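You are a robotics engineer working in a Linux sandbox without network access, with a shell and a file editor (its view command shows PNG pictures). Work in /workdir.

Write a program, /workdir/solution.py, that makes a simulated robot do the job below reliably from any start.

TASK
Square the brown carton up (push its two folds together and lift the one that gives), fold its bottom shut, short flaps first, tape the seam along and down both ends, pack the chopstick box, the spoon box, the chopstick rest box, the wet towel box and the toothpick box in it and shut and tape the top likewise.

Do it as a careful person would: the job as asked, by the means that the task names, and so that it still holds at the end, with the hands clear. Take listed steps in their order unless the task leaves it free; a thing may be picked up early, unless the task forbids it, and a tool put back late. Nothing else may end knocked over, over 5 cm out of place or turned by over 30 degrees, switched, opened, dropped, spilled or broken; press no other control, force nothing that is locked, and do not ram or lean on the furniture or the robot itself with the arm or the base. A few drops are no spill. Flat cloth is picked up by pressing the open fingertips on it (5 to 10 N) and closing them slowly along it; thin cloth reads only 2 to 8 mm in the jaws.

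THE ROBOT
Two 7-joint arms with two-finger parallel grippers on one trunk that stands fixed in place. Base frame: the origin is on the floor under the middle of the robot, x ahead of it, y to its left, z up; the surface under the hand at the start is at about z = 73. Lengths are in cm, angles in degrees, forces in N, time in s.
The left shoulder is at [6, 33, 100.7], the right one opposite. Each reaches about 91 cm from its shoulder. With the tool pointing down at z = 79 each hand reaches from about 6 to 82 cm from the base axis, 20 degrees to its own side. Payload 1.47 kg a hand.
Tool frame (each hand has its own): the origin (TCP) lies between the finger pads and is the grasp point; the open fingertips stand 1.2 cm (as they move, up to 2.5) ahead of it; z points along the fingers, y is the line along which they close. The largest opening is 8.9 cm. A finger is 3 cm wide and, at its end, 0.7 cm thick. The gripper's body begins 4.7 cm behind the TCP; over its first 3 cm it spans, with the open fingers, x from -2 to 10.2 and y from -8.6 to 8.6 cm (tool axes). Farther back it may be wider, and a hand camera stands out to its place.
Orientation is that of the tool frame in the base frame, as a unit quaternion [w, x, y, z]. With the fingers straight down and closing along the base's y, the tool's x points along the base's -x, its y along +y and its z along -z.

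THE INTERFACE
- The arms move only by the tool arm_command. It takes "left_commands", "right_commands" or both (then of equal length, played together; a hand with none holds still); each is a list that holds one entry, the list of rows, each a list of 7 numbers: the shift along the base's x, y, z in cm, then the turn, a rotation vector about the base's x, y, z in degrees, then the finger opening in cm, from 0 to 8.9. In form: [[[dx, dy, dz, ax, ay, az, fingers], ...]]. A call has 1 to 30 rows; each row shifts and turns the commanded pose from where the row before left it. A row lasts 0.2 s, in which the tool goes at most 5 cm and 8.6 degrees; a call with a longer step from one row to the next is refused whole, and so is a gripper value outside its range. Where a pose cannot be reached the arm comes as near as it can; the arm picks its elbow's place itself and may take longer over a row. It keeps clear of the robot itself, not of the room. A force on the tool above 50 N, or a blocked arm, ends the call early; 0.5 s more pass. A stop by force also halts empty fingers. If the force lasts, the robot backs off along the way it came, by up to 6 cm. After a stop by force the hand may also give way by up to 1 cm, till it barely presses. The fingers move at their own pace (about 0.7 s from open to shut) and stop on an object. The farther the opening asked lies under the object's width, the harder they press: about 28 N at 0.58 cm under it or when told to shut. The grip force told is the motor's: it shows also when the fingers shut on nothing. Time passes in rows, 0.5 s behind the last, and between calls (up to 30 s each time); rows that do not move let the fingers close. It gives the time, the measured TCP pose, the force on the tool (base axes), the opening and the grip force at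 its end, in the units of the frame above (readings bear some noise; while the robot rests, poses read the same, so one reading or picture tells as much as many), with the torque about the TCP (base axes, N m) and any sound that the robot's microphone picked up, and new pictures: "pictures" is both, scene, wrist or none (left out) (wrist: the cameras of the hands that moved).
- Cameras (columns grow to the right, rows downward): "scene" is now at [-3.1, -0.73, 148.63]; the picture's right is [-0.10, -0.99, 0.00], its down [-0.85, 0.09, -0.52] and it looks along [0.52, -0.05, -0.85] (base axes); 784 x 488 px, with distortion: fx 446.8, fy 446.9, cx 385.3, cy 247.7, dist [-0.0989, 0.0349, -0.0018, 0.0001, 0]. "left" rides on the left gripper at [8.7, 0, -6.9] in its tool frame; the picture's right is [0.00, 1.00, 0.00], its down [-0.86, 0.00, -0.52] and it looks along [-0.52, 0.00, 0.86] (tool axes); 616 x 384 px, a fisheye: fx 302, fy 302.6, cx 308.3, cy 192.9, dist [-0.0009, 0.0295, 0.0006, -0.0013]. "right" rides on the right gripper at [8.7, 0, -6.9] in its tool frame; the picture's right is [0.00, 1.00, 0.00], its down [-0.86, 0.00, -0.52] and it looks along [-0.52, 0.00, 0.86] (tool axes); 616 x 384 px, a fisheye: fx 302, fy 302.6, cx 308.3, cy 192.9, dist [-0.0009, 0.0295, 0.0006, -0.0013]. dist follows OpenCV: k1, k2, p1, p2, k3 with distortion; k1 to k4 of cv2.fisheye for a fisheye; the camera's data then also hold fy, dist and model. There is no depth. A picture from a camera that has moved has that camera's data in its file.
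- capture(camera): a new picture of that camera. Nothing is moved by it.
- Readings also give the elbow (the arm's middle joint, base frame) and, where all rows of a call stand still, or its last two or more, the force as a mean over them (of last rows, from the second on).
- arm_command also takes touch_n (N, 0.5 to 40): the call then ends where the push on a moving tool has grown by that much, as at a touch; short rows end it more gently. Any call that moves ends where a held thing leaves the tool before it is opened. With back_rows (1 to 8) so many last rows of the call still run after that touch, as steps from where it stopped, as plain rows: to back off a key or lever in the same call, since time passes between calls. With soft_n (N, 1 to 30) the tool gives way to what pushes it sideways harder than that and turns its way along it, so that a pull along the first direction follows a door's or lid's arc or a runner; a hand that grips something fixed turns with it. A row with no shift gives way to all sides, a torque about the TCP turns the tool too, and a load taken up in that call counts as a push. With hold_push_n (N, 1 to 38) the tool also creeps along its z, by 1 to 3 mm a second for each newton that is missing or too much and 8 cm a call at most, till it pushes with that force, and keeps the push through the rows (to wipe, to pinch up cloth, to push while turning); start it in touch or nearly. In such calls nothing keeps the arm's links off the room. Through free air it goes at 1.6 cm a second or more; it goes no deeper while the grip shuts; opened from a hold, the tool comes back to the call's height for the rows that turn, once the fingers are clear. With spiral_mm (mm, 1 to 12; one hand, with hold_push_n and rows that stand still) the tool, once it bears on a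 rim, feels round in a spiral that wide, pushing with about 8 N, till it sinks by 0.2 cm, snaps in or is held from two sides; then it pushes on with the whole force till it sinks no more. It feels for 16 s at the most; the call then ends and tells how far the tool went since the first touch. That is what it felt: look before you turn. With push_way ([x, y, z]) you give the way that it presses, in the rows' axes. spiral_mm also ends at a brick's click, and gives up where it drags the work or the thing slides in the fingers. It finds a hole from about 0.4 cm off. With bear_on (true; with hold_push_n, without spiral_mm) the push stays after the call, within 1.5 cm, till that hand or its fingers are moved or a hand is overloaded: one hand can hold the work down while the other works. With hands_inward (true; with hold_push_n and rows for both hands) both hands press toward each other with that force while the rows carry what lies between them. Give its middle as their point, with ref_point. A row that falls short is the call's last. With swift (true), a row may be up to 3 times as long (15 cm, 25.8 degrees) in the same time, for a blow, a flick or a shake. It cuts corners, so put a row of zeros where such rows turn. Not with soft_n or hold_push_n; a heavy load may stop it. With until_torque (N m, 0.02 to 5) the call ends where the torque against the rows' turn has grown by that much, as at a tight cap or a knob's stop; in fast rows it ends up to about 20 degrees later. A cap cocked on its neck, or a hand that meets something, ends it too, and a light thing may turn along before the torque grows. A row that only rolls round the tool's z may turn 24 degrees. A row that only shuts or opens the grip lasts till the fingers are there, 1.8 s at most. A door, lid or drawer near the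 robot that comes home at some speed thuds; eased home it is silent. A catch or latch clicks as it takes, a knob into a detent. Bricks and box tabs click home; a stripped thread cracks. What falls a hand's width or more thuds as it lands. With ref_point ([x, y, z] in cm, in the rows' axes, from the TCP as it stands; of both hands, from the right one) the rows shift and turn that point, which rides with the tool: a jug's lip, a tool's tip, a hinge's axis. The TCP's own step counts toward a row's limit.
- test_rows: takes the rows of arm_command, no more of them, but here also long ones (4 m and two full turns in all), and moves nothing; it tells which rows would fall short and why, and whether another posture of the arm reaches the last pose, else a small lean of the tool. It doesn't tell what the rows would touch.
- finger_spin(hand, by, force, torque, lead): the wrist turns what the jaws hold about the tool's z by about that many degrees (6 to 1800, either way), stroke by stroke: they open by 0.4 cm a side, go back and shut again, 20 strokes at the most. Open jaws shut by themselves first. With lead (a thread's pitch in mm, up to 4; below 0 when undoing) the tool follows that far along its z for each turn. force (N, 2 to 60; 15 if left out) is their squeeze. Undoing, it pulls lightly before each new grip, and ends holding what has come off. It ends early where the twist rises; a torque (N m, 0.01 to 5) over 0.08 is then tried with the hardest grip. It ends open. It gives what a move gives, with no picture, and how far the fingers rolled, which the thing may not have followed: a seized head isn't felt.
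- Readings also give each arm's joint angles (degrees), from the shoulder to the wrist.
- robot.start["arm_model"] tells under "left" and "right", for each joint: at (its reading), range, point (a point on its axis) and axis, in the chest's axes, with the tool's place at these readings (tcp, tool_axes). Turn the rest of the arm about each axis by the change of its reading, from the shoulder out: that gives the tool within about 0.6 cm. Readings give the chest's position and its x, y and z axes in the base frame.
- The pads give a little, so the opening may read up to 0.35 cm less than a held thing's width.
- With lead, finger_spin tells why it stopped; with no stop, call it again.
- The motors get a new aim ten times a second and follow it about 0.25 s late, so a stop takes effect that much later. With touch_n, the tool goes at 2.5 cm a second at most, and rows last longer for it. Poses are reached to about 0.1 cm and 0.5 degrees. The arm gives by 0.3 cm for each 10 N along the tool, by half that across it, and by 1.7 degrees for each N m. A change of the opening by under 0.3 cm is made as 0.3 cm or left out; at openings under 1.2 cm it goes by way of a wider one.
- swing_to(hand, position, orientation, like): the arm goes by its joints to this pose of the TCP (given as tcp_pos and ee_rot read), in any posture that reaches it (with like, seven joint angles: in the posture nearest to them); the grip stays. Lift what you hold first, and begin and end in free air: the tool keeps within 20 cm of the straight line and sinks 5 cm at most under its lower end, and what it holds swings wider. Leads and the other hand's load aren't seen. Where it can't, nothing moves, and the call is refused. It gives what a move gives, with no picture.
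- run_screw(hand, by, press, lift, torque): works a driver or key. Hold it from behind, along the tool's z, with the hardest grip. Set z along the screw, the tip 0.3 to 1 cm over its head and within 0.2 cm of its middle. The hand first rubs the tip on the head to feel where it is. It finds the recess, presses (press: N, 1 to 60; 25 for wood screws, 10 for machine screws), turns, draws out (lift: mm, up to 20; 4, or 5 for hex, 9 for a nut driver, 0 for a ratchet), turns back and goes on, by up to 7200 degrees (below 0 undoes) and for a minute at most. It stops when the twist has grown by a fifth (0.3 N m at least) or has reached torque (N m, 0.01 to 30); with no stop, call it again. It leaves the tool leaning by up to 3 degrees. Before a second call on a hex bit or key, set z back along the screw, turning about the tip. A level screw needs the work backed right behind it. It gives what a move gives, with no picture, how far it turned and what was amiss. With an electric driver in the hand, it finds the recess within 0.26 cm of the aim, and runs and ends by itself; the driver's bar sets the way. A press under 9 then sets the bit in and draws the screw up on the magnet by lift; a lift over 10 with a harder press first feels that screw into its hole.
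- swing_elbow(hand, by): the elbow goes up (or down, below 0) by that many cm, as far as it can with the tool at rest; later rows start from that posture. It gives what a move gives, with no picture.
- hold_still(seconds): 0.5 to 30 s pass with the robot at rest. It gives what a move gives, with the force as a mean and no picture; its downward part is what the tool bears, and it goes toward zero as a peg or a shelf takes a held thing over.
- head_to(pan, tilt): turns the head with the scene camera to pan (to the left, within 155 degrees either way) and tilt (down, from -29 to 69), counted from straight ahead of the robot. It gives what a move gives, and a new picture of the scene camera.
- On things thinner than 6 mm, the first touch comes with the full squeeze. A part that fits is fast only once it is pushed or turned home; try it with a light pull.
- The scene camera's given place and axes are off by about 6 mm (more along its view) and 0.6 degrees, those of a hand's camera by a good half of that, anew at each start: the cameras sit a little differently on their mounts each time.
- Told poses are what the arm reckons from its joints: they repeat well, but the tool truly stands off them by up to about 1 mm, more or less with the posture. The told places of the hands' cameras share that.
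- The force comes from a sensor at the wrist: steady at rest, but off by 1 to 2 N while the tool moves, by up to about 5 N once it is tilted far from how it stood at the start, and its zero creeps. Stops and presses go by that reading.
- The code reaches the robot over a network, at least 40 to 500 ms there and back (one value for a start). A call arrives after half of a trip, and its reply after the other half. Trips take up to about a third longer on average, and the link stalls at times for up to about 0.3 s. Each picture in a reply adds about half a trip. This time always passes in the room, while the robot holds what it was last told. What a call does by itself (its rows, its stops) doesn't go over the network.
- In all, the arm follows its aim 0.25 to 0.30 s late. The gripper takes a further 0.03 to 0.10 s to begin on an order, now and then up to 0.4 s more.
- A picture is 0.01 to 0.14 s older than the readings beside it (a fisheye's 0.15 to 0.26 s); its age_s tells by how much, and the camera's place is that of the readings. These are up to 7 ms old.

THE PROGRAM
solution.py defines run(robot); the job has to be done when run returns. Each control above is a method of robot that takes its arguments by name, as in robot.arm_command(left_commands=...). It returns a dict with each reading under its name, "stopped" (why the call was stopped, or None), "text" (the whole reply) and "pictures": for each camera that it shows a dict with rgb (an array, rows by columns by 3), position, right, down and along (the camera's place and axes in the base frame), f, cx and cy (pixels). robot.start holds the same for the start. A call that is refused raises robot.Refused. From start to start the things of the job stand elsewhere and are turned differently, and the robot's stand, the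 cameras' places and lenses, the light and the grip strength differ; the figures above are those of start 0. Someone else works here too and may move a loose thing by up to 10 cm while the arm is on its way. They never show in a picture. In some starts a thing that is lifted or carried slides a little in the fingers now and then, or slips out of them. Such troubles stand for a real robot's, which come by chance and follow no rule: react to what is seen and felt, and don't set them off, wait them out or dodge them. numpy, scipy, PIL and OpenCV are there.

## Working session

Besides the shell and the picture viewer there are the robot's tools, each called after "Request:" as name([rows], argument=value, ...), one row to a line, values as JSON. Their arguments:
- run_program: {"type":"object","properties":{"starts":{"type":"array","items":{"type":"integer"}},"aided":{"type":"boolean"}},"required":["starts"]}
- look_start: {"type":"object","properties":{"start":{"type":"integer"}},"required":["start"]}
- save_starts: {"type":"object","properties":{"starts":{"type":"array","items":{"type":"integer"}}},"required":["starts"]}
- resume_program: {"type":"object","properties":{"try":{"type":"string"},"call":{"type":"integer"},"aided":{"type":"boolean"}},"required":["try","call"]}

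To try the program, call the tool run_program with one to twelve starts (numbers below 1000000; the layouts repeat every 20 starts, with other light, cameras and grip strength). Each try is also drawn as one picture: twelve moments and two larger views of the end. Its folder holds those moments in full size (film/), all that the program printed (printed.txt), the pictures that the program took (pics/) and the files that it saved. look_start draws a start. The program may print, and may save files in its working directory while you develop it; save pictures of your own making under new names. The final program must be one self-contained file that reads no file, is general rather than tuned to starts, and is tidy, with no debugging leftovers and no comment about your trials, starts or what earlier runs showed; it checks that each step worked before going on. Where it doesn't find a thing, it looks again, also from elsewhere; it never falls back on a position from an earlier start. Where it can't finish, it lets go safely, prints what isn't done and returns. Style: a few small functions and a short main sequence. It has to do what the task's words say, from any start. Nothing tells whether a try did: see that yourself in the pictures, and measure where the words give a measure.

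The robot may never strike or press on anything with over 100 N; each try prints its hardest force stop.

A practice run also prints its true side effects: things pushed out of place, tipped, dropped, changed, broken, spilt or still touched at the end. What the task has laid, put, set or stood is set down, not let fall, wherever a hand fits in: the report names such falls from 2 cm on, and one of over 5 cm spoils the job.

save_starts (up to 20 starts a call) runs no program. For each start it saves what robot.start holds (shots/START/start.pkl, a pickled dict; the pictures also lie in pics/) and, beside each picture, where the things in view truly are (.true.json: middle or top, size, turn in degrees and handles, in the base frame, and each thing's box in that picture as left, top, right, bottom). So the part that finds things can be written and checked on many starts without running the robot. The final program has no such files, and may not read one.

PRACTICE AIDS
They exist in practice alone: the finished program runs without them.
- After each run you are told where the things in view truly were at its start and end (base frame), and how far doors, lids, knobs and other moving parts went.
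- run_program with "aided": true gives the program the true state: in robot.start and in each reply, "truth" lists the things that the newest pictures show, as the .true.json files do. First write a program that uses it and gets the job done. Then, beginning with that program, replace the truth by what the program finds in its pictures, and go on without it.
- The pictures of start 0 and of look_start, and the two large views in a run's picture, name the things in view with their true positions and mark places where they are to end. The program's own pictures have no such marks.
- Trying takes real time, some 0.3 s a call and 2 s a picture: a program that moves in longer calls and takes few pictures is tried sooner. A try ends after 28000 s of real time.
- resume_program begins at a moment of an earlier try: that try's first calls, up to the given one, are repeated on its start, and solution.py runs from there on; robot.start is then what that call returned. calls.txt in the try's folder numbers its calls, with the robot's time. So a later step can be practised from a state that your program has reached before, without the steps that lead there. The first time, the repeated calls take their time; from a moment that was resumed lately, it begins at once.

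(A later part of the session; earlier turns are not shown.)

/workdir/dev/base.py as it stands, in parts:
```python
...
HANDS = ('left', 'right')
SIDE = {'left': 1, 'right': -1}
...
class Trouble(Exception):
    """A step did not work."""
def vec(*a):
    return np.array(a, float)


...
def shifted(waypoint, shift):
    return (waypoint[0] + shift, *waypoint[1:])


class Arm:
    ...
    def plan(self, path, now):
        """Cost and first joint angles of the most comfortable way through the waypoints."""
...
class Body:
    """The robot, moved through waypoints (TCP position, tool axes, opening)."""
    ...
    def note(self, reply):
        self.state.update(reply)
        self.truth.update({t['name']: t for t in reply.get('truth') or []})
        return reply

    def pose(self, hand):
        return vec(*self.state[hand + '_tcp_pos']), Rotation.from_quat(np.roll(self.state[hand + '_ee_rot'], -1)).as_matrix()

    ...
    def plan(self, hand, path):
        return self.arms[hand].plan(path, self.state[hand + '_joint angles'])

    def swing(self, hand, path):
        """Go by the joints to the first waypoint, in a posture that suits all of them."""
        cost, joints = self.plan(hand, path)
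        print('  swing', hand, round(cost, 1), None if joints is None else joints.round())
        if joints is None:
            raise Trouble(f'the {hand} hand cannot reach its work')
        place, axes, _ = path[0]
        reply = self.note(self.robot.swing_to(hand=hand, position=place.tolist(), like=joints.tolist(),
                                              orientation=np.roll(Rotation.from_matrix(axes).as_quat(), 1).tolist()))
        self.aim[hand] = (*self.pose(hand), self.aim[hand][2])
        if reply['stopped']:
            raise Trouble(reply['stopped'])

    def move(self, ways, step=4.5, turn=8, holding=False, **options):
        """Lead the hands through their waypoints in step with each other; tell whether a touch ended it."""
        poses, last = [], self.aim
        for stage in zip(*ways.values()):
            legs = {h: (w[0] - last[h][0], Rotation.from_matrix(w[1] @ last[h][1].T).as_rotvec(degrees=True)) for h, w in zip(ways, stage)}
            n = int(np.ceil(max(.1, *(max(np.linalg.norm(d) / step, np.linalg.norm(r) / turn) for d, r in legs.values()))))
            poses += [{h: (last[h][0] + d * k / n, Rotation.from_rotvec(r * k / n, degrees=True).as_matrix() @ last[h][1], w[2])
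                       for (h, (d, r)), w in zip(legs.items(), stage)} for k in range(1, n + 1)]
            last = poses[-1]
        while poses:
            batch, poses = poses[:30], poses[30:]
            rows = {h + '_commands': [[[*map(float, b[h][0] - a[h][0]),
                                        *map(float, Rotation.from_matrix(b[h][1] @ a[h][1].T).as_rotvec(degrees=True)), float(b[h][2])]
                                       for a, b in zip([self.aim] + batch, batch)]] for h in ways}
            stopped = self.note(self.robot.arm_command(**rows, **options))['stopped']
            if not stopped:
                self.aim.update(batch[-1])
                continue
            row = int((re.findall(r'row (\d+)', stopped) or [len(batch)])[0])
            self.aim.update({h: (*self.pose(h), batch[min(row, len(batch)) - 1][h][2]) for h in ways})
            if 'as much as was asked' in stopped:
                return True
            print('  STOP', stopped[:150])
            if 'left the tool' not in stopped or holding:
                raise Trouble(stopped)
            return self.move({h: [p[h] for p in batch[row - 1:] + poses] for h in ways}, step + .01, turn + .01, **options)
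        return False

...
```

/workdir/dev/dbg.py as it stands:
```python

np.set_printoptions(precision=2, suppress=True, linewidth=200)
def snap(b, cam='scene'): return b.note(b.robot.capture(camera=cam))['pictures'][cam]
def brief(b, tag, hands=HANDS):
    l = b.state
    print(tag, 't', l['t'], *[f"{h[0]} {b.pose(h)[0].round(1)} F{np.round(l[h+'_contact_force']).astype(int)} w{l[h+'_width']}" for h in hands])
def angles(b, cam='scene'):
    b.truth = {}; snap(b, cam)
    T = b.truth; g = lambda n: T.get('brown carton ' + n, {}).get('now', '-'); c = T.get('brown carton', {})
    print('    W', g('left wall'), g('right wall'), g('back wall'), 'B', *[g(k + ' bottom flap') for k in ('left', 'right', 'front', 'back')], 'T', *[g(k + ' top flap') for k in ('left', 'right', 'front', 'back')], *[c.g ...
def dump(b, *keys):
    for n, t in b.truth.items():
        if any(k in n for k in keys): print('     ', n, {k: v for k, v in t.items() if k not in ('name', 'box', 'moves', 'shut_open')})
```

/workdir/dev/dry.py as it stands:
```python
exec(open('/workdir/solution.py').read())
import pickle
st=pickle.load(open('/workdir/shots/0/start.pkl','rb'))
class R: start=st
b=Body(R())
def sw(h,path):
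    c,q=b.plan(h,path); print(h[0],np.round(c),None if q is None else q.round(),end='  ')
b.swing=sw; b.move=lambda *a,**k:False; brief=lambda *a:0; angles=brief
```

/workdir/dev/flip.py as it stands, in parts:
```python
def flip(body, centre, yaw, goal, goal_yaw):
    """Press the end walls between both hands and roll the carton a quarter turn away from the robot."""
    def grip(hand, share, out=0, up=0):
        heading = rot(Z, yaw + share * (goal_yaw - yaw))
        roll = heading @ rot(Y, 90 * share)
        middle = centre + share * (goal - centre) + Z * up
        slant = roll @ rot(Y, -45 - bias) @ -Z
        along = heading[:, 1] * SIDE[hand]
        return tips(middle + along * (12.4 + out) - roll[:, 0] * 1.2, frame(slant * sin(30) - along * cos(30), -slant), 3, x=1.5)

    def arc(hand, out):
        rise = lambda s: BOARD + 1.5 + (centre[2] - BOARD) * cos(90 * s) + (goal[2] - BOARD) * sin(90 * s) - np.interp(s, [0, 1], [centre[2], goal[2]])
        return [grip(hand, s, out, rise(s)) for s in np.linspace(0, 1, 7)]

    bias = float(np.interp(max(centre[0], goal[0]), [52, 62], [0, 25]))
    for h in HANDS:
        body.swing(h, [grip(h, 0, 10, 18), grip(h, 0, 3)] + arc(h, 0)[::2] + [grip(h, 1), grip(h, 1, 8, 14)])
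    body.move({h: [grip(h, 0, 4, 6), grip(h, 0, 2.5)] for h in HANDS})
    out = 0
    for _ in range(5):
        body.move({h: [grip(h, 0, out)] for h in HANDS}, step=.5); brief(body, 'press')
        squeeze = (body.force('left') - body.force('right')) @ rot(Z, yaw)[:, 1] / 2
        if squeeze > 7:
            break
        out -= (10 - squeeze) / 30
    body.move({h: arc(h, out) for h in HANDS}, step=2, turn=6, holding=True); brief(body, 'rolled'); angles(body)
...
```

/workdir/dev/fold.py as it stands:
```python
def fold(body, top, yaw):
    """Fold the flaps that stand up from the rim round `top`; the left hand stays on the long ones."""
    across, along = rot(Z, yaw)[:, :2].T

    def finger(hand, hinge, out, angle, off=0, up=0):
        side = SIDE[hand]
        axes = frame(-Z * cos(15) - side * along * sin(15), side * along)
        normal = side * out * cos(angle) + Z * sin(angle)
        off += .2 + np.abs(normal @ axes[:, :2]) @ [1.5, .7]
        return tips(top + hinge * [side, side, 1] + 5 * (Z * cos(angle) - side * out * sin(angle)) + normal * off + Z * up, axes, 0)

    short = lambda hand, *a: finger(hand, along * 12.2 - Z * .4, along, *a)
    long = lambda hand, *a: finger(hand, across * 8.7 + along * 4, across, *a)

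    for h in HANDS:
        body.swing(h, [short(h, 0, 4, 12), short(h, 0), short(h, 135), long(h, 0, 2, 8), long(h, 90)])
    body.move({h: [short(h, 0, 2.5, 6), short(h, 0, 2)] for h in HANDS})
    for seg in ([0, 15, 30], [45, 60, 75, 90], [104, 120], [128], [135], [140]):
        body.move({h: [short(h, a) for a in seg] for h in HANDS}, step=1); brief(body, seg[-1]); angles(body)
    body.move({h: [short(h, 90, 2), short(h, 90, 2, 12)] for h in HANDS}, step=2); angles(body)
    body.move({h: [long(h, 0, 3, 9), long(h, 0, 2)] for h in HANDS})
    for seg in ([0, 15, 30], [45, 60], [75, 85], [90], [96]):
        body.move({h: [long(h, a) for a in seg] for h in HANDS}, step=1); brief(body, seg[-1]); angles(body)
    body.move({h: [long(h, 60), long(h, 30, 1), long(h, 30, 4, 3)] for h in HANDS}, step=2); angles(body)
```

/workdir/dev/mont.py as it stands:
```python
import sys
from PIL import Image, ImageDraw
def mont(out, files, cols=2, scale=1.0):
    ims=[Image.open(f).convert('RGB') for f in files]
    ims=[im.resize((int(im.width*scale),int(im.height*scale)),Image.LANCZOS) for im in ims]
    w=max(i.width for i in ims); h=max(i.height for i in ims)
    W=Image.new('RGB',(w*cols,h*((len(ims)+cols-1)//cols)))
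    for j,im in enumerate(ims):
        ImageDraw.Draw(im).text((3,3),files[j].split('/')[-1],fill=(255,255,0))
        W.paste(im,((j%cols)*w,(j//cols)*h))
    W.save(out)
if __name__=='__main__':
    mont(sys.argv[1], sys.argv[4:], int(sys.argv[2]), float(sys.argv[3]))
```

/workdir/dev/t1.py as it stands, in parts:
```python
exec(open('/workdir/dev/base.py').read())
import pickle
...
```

Request:
resume_program(try="010_start0", call=42, aided=true)

```text
start 0: the program crashed; ended at 113 s after 8 calls; force stops 1, the hardest at 51 N; side effects: ware carton left bottom is still touched; ware carton right bottom is still touched; ware carton front bottom is still touched; picture: runs/011_start0/film.png
truly, at the start (base frame, cm): brown carton middle [43.6, 10.6, 74.0], turned -90.0 degrees; chopstick box middle [47.3, -44.5, 75.3], turned 166.0 degrees; brown carton inside top [39.1, 10.6, 82.6], turned -90.0 degrees; spoon box middle [32.3, 33.6, 75.6], turned -88.0 degrees; chopstick rest box middle [40.3, 33.1, 75.3], turned -93.0 degrees; wet towel box middle [48.4, 36.8, 75.6], turned 74.0 degrees; toothpick box middle [59.9, 30.8, 75.4], turned -14.0 degrees; brown carton back bottom flap middle [34.2, -6.4, 75.0], turned to 0.0 degrees (shut 90.0, open 0.0); brown carton back wall middle [43.5, -6.4, 75.0], turned to 178.0 degrees (shut 90.0, open 0.0); teal prep board middle [44.1, 1.1, 73.4], turned -90.0 degrees; brown carton back top flap middle [52.9, -6.4, 75.0], turned to 0.0 degrees (shut 90.0, open 0.0); brown carton left wall middle [43.6, 14.1, 74.7], turned to 2.0 degrees (shut 90.0, open 0.0); brown carton left bottom flap middle [34.6, 14.1, 74.7], turned to 0.0 degrees (shut 90.0, open 0.0); brown carton front bottom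 flap middle [34.2, 10.6, 74.0], turned to 0.0 degrees (shut 90.0, open 0.0); brown carton left top flap middle [52.6, 14.1, 74.7], turned to 0.0 degrees (shut 90.0, open 0.0); red tape gun middle [43.9, -28.4, 76.7], turned 0.0 degrees
truly, at the end (base frame, cm): brown carton middle [42.6, 1.4, 87.3], turned -95.0 degrees; chopstick box middle [47.3, -44.5, 75.3], turned 166.0 degrees; brown carton inside top [51.2, 0.6, 91.8], turned -95.0 degrees; spoon box middle [32.3, 33.6, 75.6], turned -88.0 degrees; chopstick rest box middle [40.3, 33.1, 75.3], turned -93.0 degrees; wet towel box middle [48.4, 36.8, 75.6], turned 74.0 degrees; toothpick box middle [59.9, 30.8, 75.4], turned -14.0 degrees; brown carton front bottom flap middle [42.5, 1.5, 96.7], turned to -1.4 degrees (shut 90.0, open 0.0); brown carton left bottom flap middle [52.0, 10.0, 95.7], turned to 32.9 degrees (shut 90.0, open 0.0); brown carton right bottom flap middle [50.6, -8.0, 93.7], turned to 67.0 degrees (shut 90.0, open 0.0); brown carton left wall middle [52.4, 12.3, 87.4], turned to 87.1 degrees (shut 90.0, open 0.0); brown carton right wall middle [50.1, -11.9, 87.4], turned to 87.1 degrees (shut 90.0, open 0.0); brown carton back bottom flap middle [59.9, -1.0, 96.8], turned to -1.4 degrees (shut 90.0, open 0.0); brown carton back wall middle [59.8, -1.0, 87.4], turned to 92.9 degrees (shut 90.0, open 0.0); brown carton left top flap middle [52.5, 12.2, 78.4], turned to 1.5 degrees (shut 90.0, open 0.0); brown carton front top flap middle [41.8, 1.5, 78.0], turned to -13.3 degrees (shut 90.0, open 0.0)
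truly, parts that move: brown carton back bottom flap turns from 90 (shut) to 0 (open) degrees: 0 at the start, -1.6 to 0 on the way, -1.4 at the end; brown carton back wall turns from 90 (shut) to 0 (open) degrees: 178 at the start, 85.9 to 178 on the way, 92.9 at the end; brown carton back top flap turns from 90 (shut) to 0 (open) degrees: 0 at the start, 0 to 0 on the way, 0 at the end; brown carton left wall turns from 90 (shut) to 0 (open) degrees: 2 at the start, 2 to 94.1 on the way, 87.1 at the end; brown carton left bottom flap turns from 90 (shut) to 0 (open) degrees: 0 at the start, 0 to 35.4 on the way, 32.9 at the end; brown carton front bottom flap turns from 90 (shut) to 0 (open) degrees: 0 at the start, -2.3 to 0.7 on the way, -1.4 at the end; brown carton left top flap turns from 90 (shut) to 0 (open) degrees: 0 at the start, 0 to 1.5 on the way, 1.5 at the end; brown carton right wall turns from 90 (shut) to 0 (open) degrees: 94.1 at the start, 82.1 to 94.1 on the way, 87.1 at the end
  swing left 8.2 [ -2. -18.   5. 113.  17.  85.  92.]
  swing right 6.6 [ 14. -14.   5. 110.  16.  80. 106.]
30 t 108.4 l [44.1 16.5 99.4] F[1 3 0] w0.0 r [44.1 -6.4 99.5] F[ 0 -2  1] w0.0
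    W 85.5 85.5 94.5 B 6.7 46.9 0.7 -1.6 T 0.0 0.5 - - [41.4, 2.9, 87.4] -97.0 90
90 t 111.1 l [45.  13.9 96.6] F[ 4 24 22] w0.0 r [45.  -3.6 98. ] F[ -2 -23  43] w0.0
    W 89.9 89.9 90.1 B 35.4 67.0 0.7 -1.5 T 0.0 - -6.4 - [42.0, 1.5, 87.4] -97.0 90
  STOP stopped in row 2 (right hand): the force on the tool passed its limit at 51 N (the readings are from after the stop); the commanded pose is now the me
Traceback (most recent call last):
  File "solution.py", line 214, in run
    fold(b, vec(44.1, 5.0, 92.5), 0)
    ~~~~^^^^^^^^^^^^^^^^^^^^^^^^^^^^
  File "solution.py", line 206, in fold
    body.move({h: [short(h, a) for a in seg] for h in HANDS}, step=1); brief(body, seg[-1]); angles(body)
    ~~~~~~~~~^^^^^^^^^^^^^^^^^^^^^^^^^^^^^^^^^^^^^^^^^^^^^^^^^^^^^^^^
  File "solution.py", line 164, in move
    raise Trouble(stopped)
<run_path>.Trouble: stopped in row 2 (right hand): the force on the tool passed its limit at 51 N (the readings are from after the stop); the commanded pose is now the measured one
```

```bash
cd /workdir; head -c -2200 runs/011_start0/printed.txt
```

```text
(no output)
```

```bash
cd /workdir && ls runs/011_start0/film runs/011_start0/pics; python3 dev/mont.py v/film.png 2 1.0 $(ls runs/011_start0/film/*.png | tail -4)
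```

```text
runs/011_start0/film:
00_67s.png
01_74s.png
02_80s.png
03_80s.png
04_85s.png
05_93s.png
06_96s.png
07_105s.png
08_109s.png
09_109s.png
10_111s.png
11_113s.png

runs/011_start0/pics:
059_scene.json
059_scene.png
065_scene.json
065_scene.png
067_scene.json
067_scene.png
```

View /workdir/v/film.png

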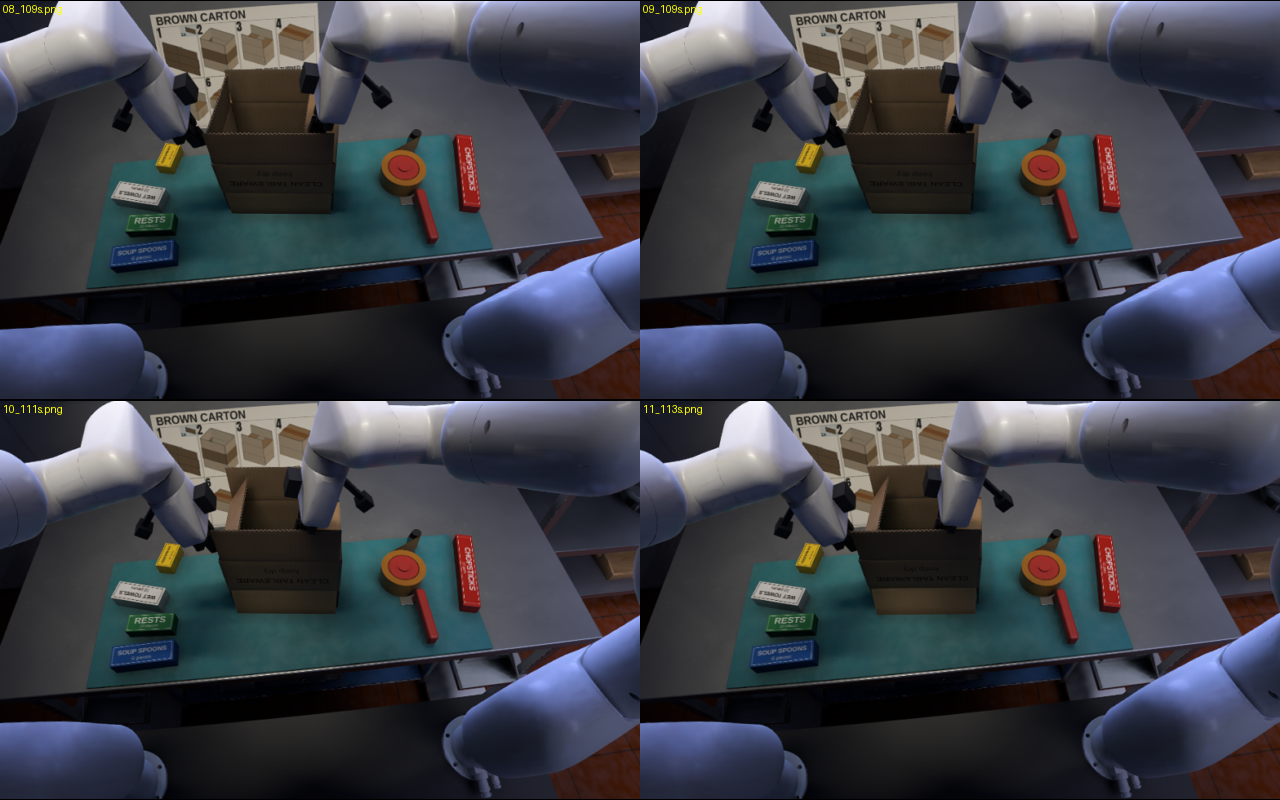

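```bash
cd /workdir && tail -9 runs/011_start0/calls.txt; python3 dev/mont.py v/film.png 2 1.0 runs/011_start0/film/06_96s.png runs/011_start0/film/07_105s.png  runs/011_start0/pics/059_scene.png runs/011_start0/pics/065_scene.png
```

```text
42 96.3 s capture
43 100.5 s swing_to
44 104.7 s swing_to
45 106.4 s arm_command
46 108.4 s arm_command
47 108.6 s capture
48 111.1 s arm_command
49 111.4 s capture
50 112.6 s arm_command
```

View /workdir/v/film.png

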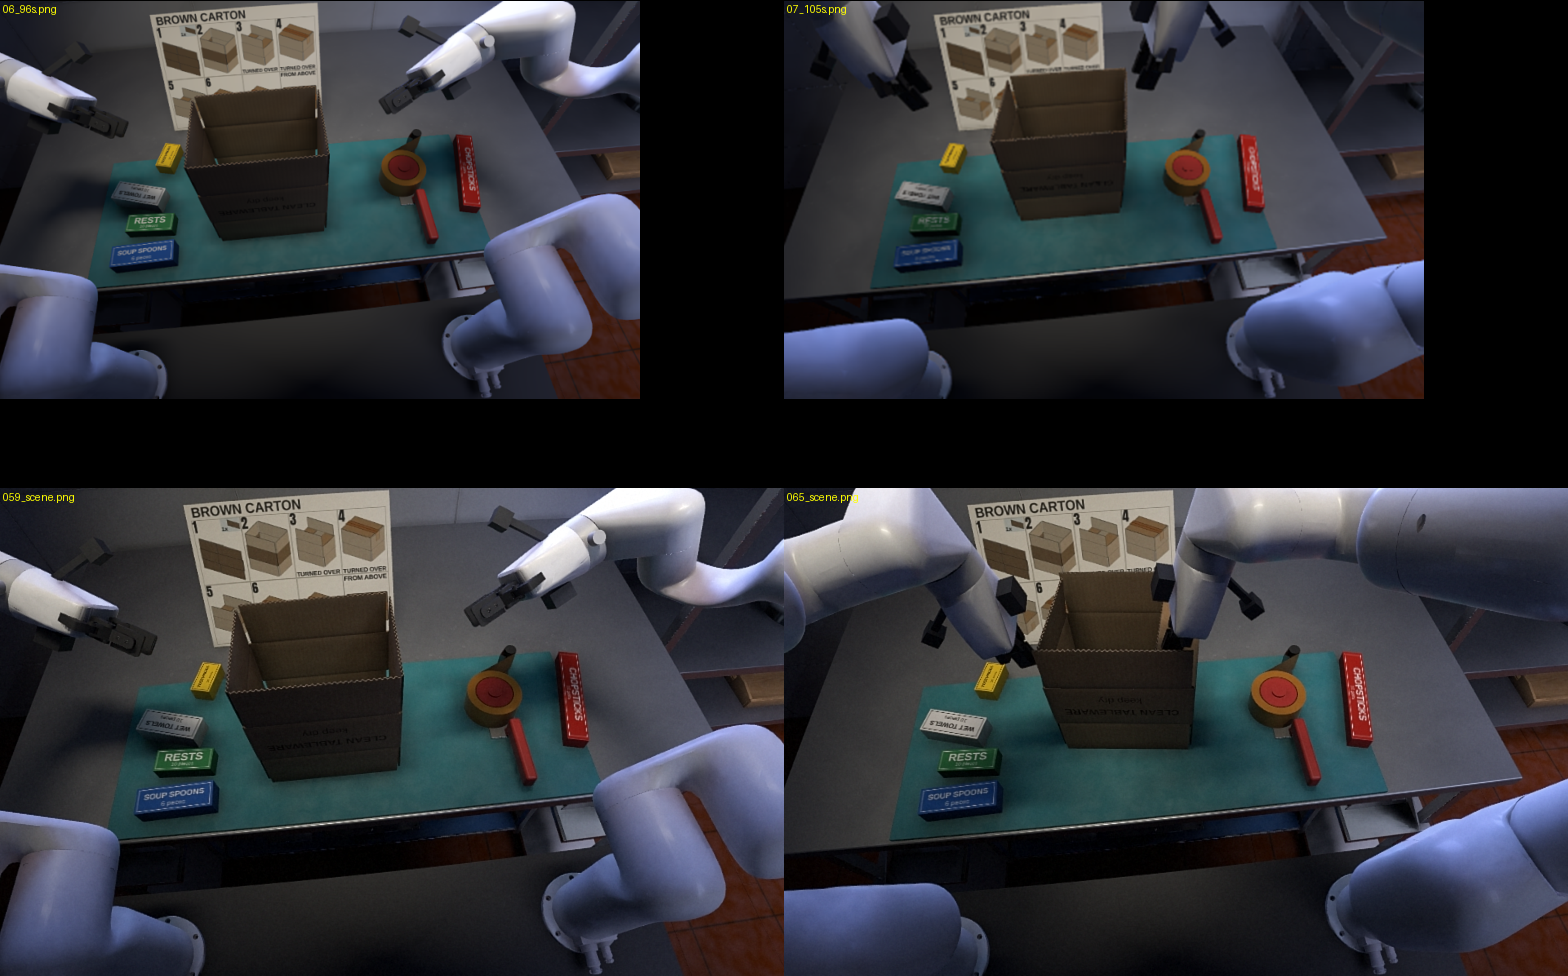

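```bash
cd /workdir && python3 - <<'E'
s=open('dev/base.py').read()
a=s.index("    def swing(self, hand, path):"); e=s.index("    def move(self, ways")
s=s[:a]+'''    def hover(self, hand, waypoint):
        """A pose like the waypoint's, high up on the hand's own side."""
        place, axes, opening = waypoint
        return vec(30, 27 * SIDE[hand], 139) + axes[:, 2] * [14, 10, 20] + Z * (axes[2, 2] + 1) * -16, axes, opening

    def retire(self, *hands):
        """Lift hands straight up and draw them to their own side."""
        self.move({h: [shifted(self.aim[h], Z * np.clip(108 - self.aim[h][0][2], 0, 30)), self.hover(h, self.aim[h])] for h in hands})

    def prepare(self, hand, path):
        """From a retired pose, swing the arm into a posture that suits all of the waypoints."""
        start = self.hover(hand, path[0])
        cost, joints = self.plan(hand, [start] + path)
        print('  swing', hand, round(cost, 1), None if joints is None else joints.round())
        if joints is None:
            raise Trouble(f'the {hand} hand cannot reach its work')
        reply = self.note(self.robot.swing_to(hand=hand, position=start[0].tolist(), like=joints.tolist(),
                                              orientation=np.roll(Rotation.from_matrix(start[1]).as_quat(), 1).tolist()))
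        self.aim[hand] = (*self.pose(hand), self.aim[hand][2])
        if reply['stopped']:
            raise Trouble(reply['stopped'])

'''+s[e:]
open('dev/base.py','w').write(s)
s=open('dev/fold.py').read()
s=s.replace("body.swing(h,","body.prepare(h,").replace("[short(h, 0, 2.5, 6), short(h, 0, 2)]","[short(h, 0, 4, 12), short(h, 0, 2.5, 6), short(h, 0, 2)]")
open('dev/fold.py','w').write(s)
s=open('dev/flip.py').read()
s=s.replace("body.swing(h,","body.prepare(h,").replace("[grip(h, 0, 4, 6), grip(h, 0, 2.5)]","[grip(h, 0, 10, 18), grip(h, 0, 4, 6), grip(h, 0, 2.5)]")
open('dev/flip.py','w').write(s)
s=open('dev/dry.py').read()
s=s.replace("b.plan(h,path)","b.plan(h,[b.hover(h,path[0])]+path)").replace("b.swing=sw","b.prepare=sw")
open('dev/dry.py','w').write(s)
E
cat > dev/m.py <<'E'
def run(robot):
    b = Body(robot); b.retire(*HANDS)
    fold(b, vec(44.1, 5.0, 92.5), 0)
E
cat dev/base.py dev/dbg.py dev/flip.py dev/fold.py dev/m.py > solution.py; python3 - <<'E'
exec(open('/workdir/dev/dry.py').read())
fold(b, vec(44,5,92.5), 0); print()
b.force=lambda h: Y*SIDE[h]*9
for c in ((44,5),(37,8),(57,0),(46,-8),(46,14)):
    for psi in (0,30):
        print(c,psi,end=' '); flip(b, vec(*c, 82.7),0,vec(*c,87.4), psi); print()
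E
```

```text
l 8.0 [ 10. -40.  -3. 115.  13. 102. 101.]  r 6.0 [ 13. -40.  -5. 115.  12. 102. 102.]  
(44, 5) 0 l 20.0 [ 52. -73. -31. 150.  16.  43. -98.]  r 22.0 [ 63. -80. -36. 150.  -4.  41. -83.]  
(44, 5) 30 l 23.0 [  48.  -71.  -29.  150.   21.   44. -102.]  r 28.0 [ 63. -80. -36. 150.  -4.  41. -83.]  
(37, 8) 0 l 29.0 [  49.  -71.  -30.  150.   21.   44. -102.]  r 37.0 [ 63. -80. -36. 150.  -4.  41. -83.]  
(37, 8) 30 l 32.0 [  40.  -67.  -26.  149.   32.   47. -110.]  r 37.0 [ 63. -80. -36. 150.  -4.  41. -83.]  
(57, 0) 0 l 24.0 [ 60. -80. -36. 154.  -0.  33. -98.]  r 24.0 [ 60. -80. -36. 154.  -0.  33. -98.]  
(57, 0) 30 l 24.0 [ 60. -80. -36. 154.  -0.  33. -98.]  r inf None  
(46, -8) 0 l 19.0 [ 63. -80. -36. 150.  -4.  41. -83.]  r 15.0 [ 52. -73. -31. 150.  16.  43. -98.]  
(46, -8) 30 l 27.0 [ 63. -80. -36. 150.  -4.  41. -83.]  r inf None  
(46, 14) 0 l 15.0 [ 52. -73. -31. 150.  16.  43. -98.]  r 21.0 [ 62. -80. -36. 150.  -2.  41. -84.]  
(46, 14) 30 l 14.0 [ 52. -73. -31. 150.  16.  43. -98.]  r inf None  
```

Request:
resume_program(try="010_start0", call=42, aided=true)

```text
start 0: the program crashed; ended at 134 s after 22 calls; force stops 1, the hardest at 61 N; side effects: ware carton back bottom is still touched; ware carton front bottom is still touched; picture: runs/012_start0/film.png
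truly, at the start (base frame, cm): brown carton middle [43.6, 10.6, 74.0], turned -90.0 degrees; chopstick box middle [47.3, -44.5, 75.3], turned 166.0 degrees; brown carton inside top [39.1, 10.6, 82.6], turned -90.0 degrees; spoon box middle [32.3, 33.6, 75.6], turned -88.0 degrees; chopstick rest box middle [40.3, 33.1, 75.3], turned -93.0 degrees; wet towel box middle [48.4, 36.8, 75.6], turned 74.0 degrees; toothpick box middle [59.9, 30.8, 75.4], turned -14.0 degrees; brown carton back bottom flap middle [34.2, -6.4, 75.0], turned to 0.0 degrees (shut 90.0, open 0.0); brown carton back wall middle [43.5, -6.4, 75.0], turned to 178.0 degrees (shut 90.0, open 0.0); teal prep board middle [44.1, 1.1, 73.4], turned -90.0 degrees; brown carton back top flap middle [52.9, -6.4, 75.0], turned to 0.0 degrees (shut 90.0, open 0.0); brown carton left wall middle [43.6, 14.1, 74.7], turned to 2.0 degrees (shut 90.0, open 0.0); brown carton left bottom flap middle [34.6, 14.1, 74.7], turned to 0.0 degrees (shut 90.0, open 0.0); brown carton front bottom flap middle [34.2, 10.6, 74.0], turned to 0.0 degrees (shut 90.0, open 0.0); brown carton left top flap middle [52.6, 14.1, 74.7], turned to 0.0 degrees (shut 90.0, open 0.0); red tape gun middle [43.9, -28.4, 76.7], turned 0.0 degrees
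truly, at the end (base frame, cm): brown carton middle [36.0, 4.6, 87.4], turned -77.0 degrees; chopstick box middle [47.3, -44.5, 75.3], turned 166.0 degrees; spoon box middle [32.3, 33.6, 75.6], turned -88.0 degrees; chopstick rest box middle [40.3, 33.1, 75.3], turned -93.0 degrees; wet towel box middle [48.4, 36.8, 75.6], turned 74.0 degrees; toothpick box middle [59.9, 30.8, 75.4], turned -14.0 degrees; brown carton back bottom flap middle [52.4, 8.3, 96.8], turned to 7.8 degrees (shut 90.0, open 0.0); brown carton front bottom flap middle [36.5, 4.7, 96.8], turned to 7.3 degrees (shut 90.0, open 0.0); brown carton right bottom flap middle [46.3, -1.3, 93.2], turned to 75.4 degrees (shut 90.0, open 0.0); brown carton left bottom flap middle [42.6, 14.3, 93.2], turned to 75.0 degrees (shut 90.0, open 0.0); brown carton back wall middle [53.0, 8.4, 87.5], turned to 90.5 degrees (shut 90.0, open 0.0); brown carton right wall middle [47.3, -5.4, 87.5], turned to 89.5 degrees (shut 90.0, open 0.0); brown carton left wall middle [41.7, 18.4, 87.5], turned to 89.5 degrees (shut 90.0, open 0.0); brown carton front top flap middle [36.0, 4.6, 78.1], turned to 0.3 degrees (shut 90.0, open 0.0); brown carton back top flap middle [52.9, 8.4, 78.1], turned to 1.5 degrees (shut 90.0, open 0.0); brown carton right top flap middle [47.2, -5.4, 78.5], turned to -0.0 degrees (shut 90.0, open 0.0)
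truly, parts that move: brown carton back bottom flap turns from 90 (shut) to 0 (open) degrees: 0 at the start, 0 to 9.9 on the way, 7.8 at the end; brown carton back wall turns from 90 (shut) to 0 (open) degrees: 178 at the start, 90.1 to 178 on the way, 90.5 at the end; brown carton back top flap turns from 90 (shut) to 0 (open) degrees: 0 at the start, 0 to 1.5 on the way, 1.5 at the end; brown carton left wall turns from 90 (shut) to 0 (open) degrees: 2 at the start, 2 to 89.9 on the way, 89.5 at the end; brown carton left bottom flap turns from 90 (shut) to 0 (open) degrees: 0 at the start, 0 to 134.4 on the way, 75 at the end; brown carton front bottom flap turns from 90 (shut) to 0 (open) degrees: 0 at the start, 0 to 10 on the way, 7.3 at the end; brown carton left top flap turns from 90 (shut) to 0 (open) degrees: 0 at the start, 0 to 0 on the way, 0 at the end; brown carton right bottom flap turns from 90 (shut) to 0 (open) degrees: -0 at the start, -0 to 134.5 on the way, 75.4 at the end
  swing left 8.9 [  4. -40.   0. 115.  15. 103.  98.]
  swing right 7.4 [ 10. -40.  -3. 115.  13. 102. 101.]
30 t 115.3 l [44.1 16.6 99.5] F[0 6 0] w0.0 r [44.2 -6.7 99.4] F[ 0 -6  0] w0.0
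    W 89.4 89.4 90.6 B 27.6 27.7 0.2 0.0 T 0.0 -0.0 - - [35.5, 5.0, 87.5] -90.0 90
90 t 118.0 l [44.2 12.9 95.4] F[0 3 6] w0.0 r [44.2 -3.  95.4] F[ 1 -3  6] w0.0
    W 89.4 89.4 90.6 B 83.6 82.6 0.2 0.0 T 0.0 -0.0 - - [35.6, 5.1, 87.4] -90.0 90
120 t 119.8 l [44.2 12.8 93.4] F[0 0 6] w0.0 r [44.2 -2.8 93.6] F[ 1 -1  6] w0.0
    W 89.4 89.4 90.6 B 113.9 112.7 0.2 0.0 T 0.0 -0.0 - - [35.5, 5.1, 87.4] -90.0 90
128 t 121.3 l [44.2 12.9 92.9] F[ 1 -1  5] w0.0 r [44.2 -2.9 92.9] F[0 0 6] w0.0
    W 89.4 89.4 90.6 B 121.9 121.5 0.2 0.0 T 0.0 -0.0 - - [35.5, 5.1, 87.4] -90.0 90
135 t 122.7 l [44.2 13.1 92.3] F[ 1 -1  4] w0.0 r [44.2 -3.1 92.4] F[0 1 6] w0.0
    W 89.4 89.4 90.6 B 129.7 129.4 0.2 0.0 T 0.0 -0.0 - - [35.5, 5.1, 87.4] -90.0 90
140 t 124.2 l [44.2 13.2 92. ] F[ 1 -2  4] w0.0 r [44.2 -3.2 92. ] F[0 1 5] w0.0
    W 89.4 89.4 90.6 B 134.4 134.5 0.2 0.0 T 0.0 -0.0 - - [35.5, 5.1, 87.4] -90.0 90
    W 89.3 89.3 90.7 B 75.0 74.9 0.2 0.0 T 0.0 -0.0 - - [35.4, 5.1, 87.4] -90.0 90
30 t 131.8 l [ 52.7  11.3 100.1] F[30 17 -2] w0.0 r [35.8  0.2 99.9] F[-32 -14  13] w0.0
    W 89.9 89.9 90.1 B 75.4 75.4 10.0 9.9 T - - -4.8 0.4 [35.7, 4.8, 87.5] -82.0 90
  STOP stopped in row 3 (right hand): the force on the tool passed its limit at 61 N (the readings are from after the stop); the commanded pose is now the me
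Traceback (most recent call last):
  File "solution.py", line 255, in run
    fold(b, vec(44.1, 5.0, 92.5), 0)
    ~~~~^^^^^^^^^^^^^^^^^^^^^^^^^^^^
  File "solution.py", line 251, in fold
    body.move({h: [long(h, a) for a in seg] for h in HANDS}, step=1); brief(body, seg[-1]); angles(body)
    ~~~~~~~~~^^^^^^^^^^^^^^^^^^^^^^^^^^^^^^^^^^^^^^^^^^^^^^^^^^^^^^^
  File "solution.py", line 173, in move
    raise Trouble(stopped)
<run_path>.Trouble: stopped in row 3 (right hand): the force on the tool passed its limit at 61 N (the readings are from after the stop); the commanded pose is now the measured one
```

```bash
cd /workdir; head -c -2200 runs/012_start0/printed.txt
```

```text
  swing left 8.9 [  4. -40.   0. 115.  15. 103.  98.]
  swing right 7.4 [ 10. -40.  -3. 115.  13. 102. 101.]
30 t 115.3 l [44.1 16.6 99.5] F
```

```bash
cd /workdir && tail -23 runs/012_start0/calls.txt | tr '\n' ';'; python3 - <<'E'
from PIL import Image
im=Image.open('/workdir/runs/011_start0/pics/059_scene.png').crop((440,0,680,160)).resize((960,640),Image.LANCZOS)
im2=Image.open('/workdir/runs/011_start0/pics/065_scene.png').crop((330,0,570,160)).resize((960,640),Image.LANCZOS)
W=Image.new('RGB',(1920,640)); W.paste(im,(0,0)); W.paste(im2,(960,0)); W.point(lambda v:int(255*(v/255)**.6)).save('/workdir/v/a.png')
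E
```

```text
42 96.3 s capture;43 99.5 s arm_command;44 105.1 s swing_to;45 110.7 s swing_to;46 113.3 s arm_command;47 115.3 s arm_command;48 115.6 s capture;49 118.0 s arm_command;50 118.3 s capture;51 119.8 s arm_command;52 120.1 s capture;53 121.3 s arm_command;54 121.5 s capture;55 122.7 s arm_command;56 123.0 s capture;57 124.2 s arm_command;58 124.4 s capture;59 127.2 s arm_command;60 127.5 s capture;61 129.8 s arm_command;62 131.8 s arm_command;63 132.1 s capture;64 133.5 s arm_command;
```

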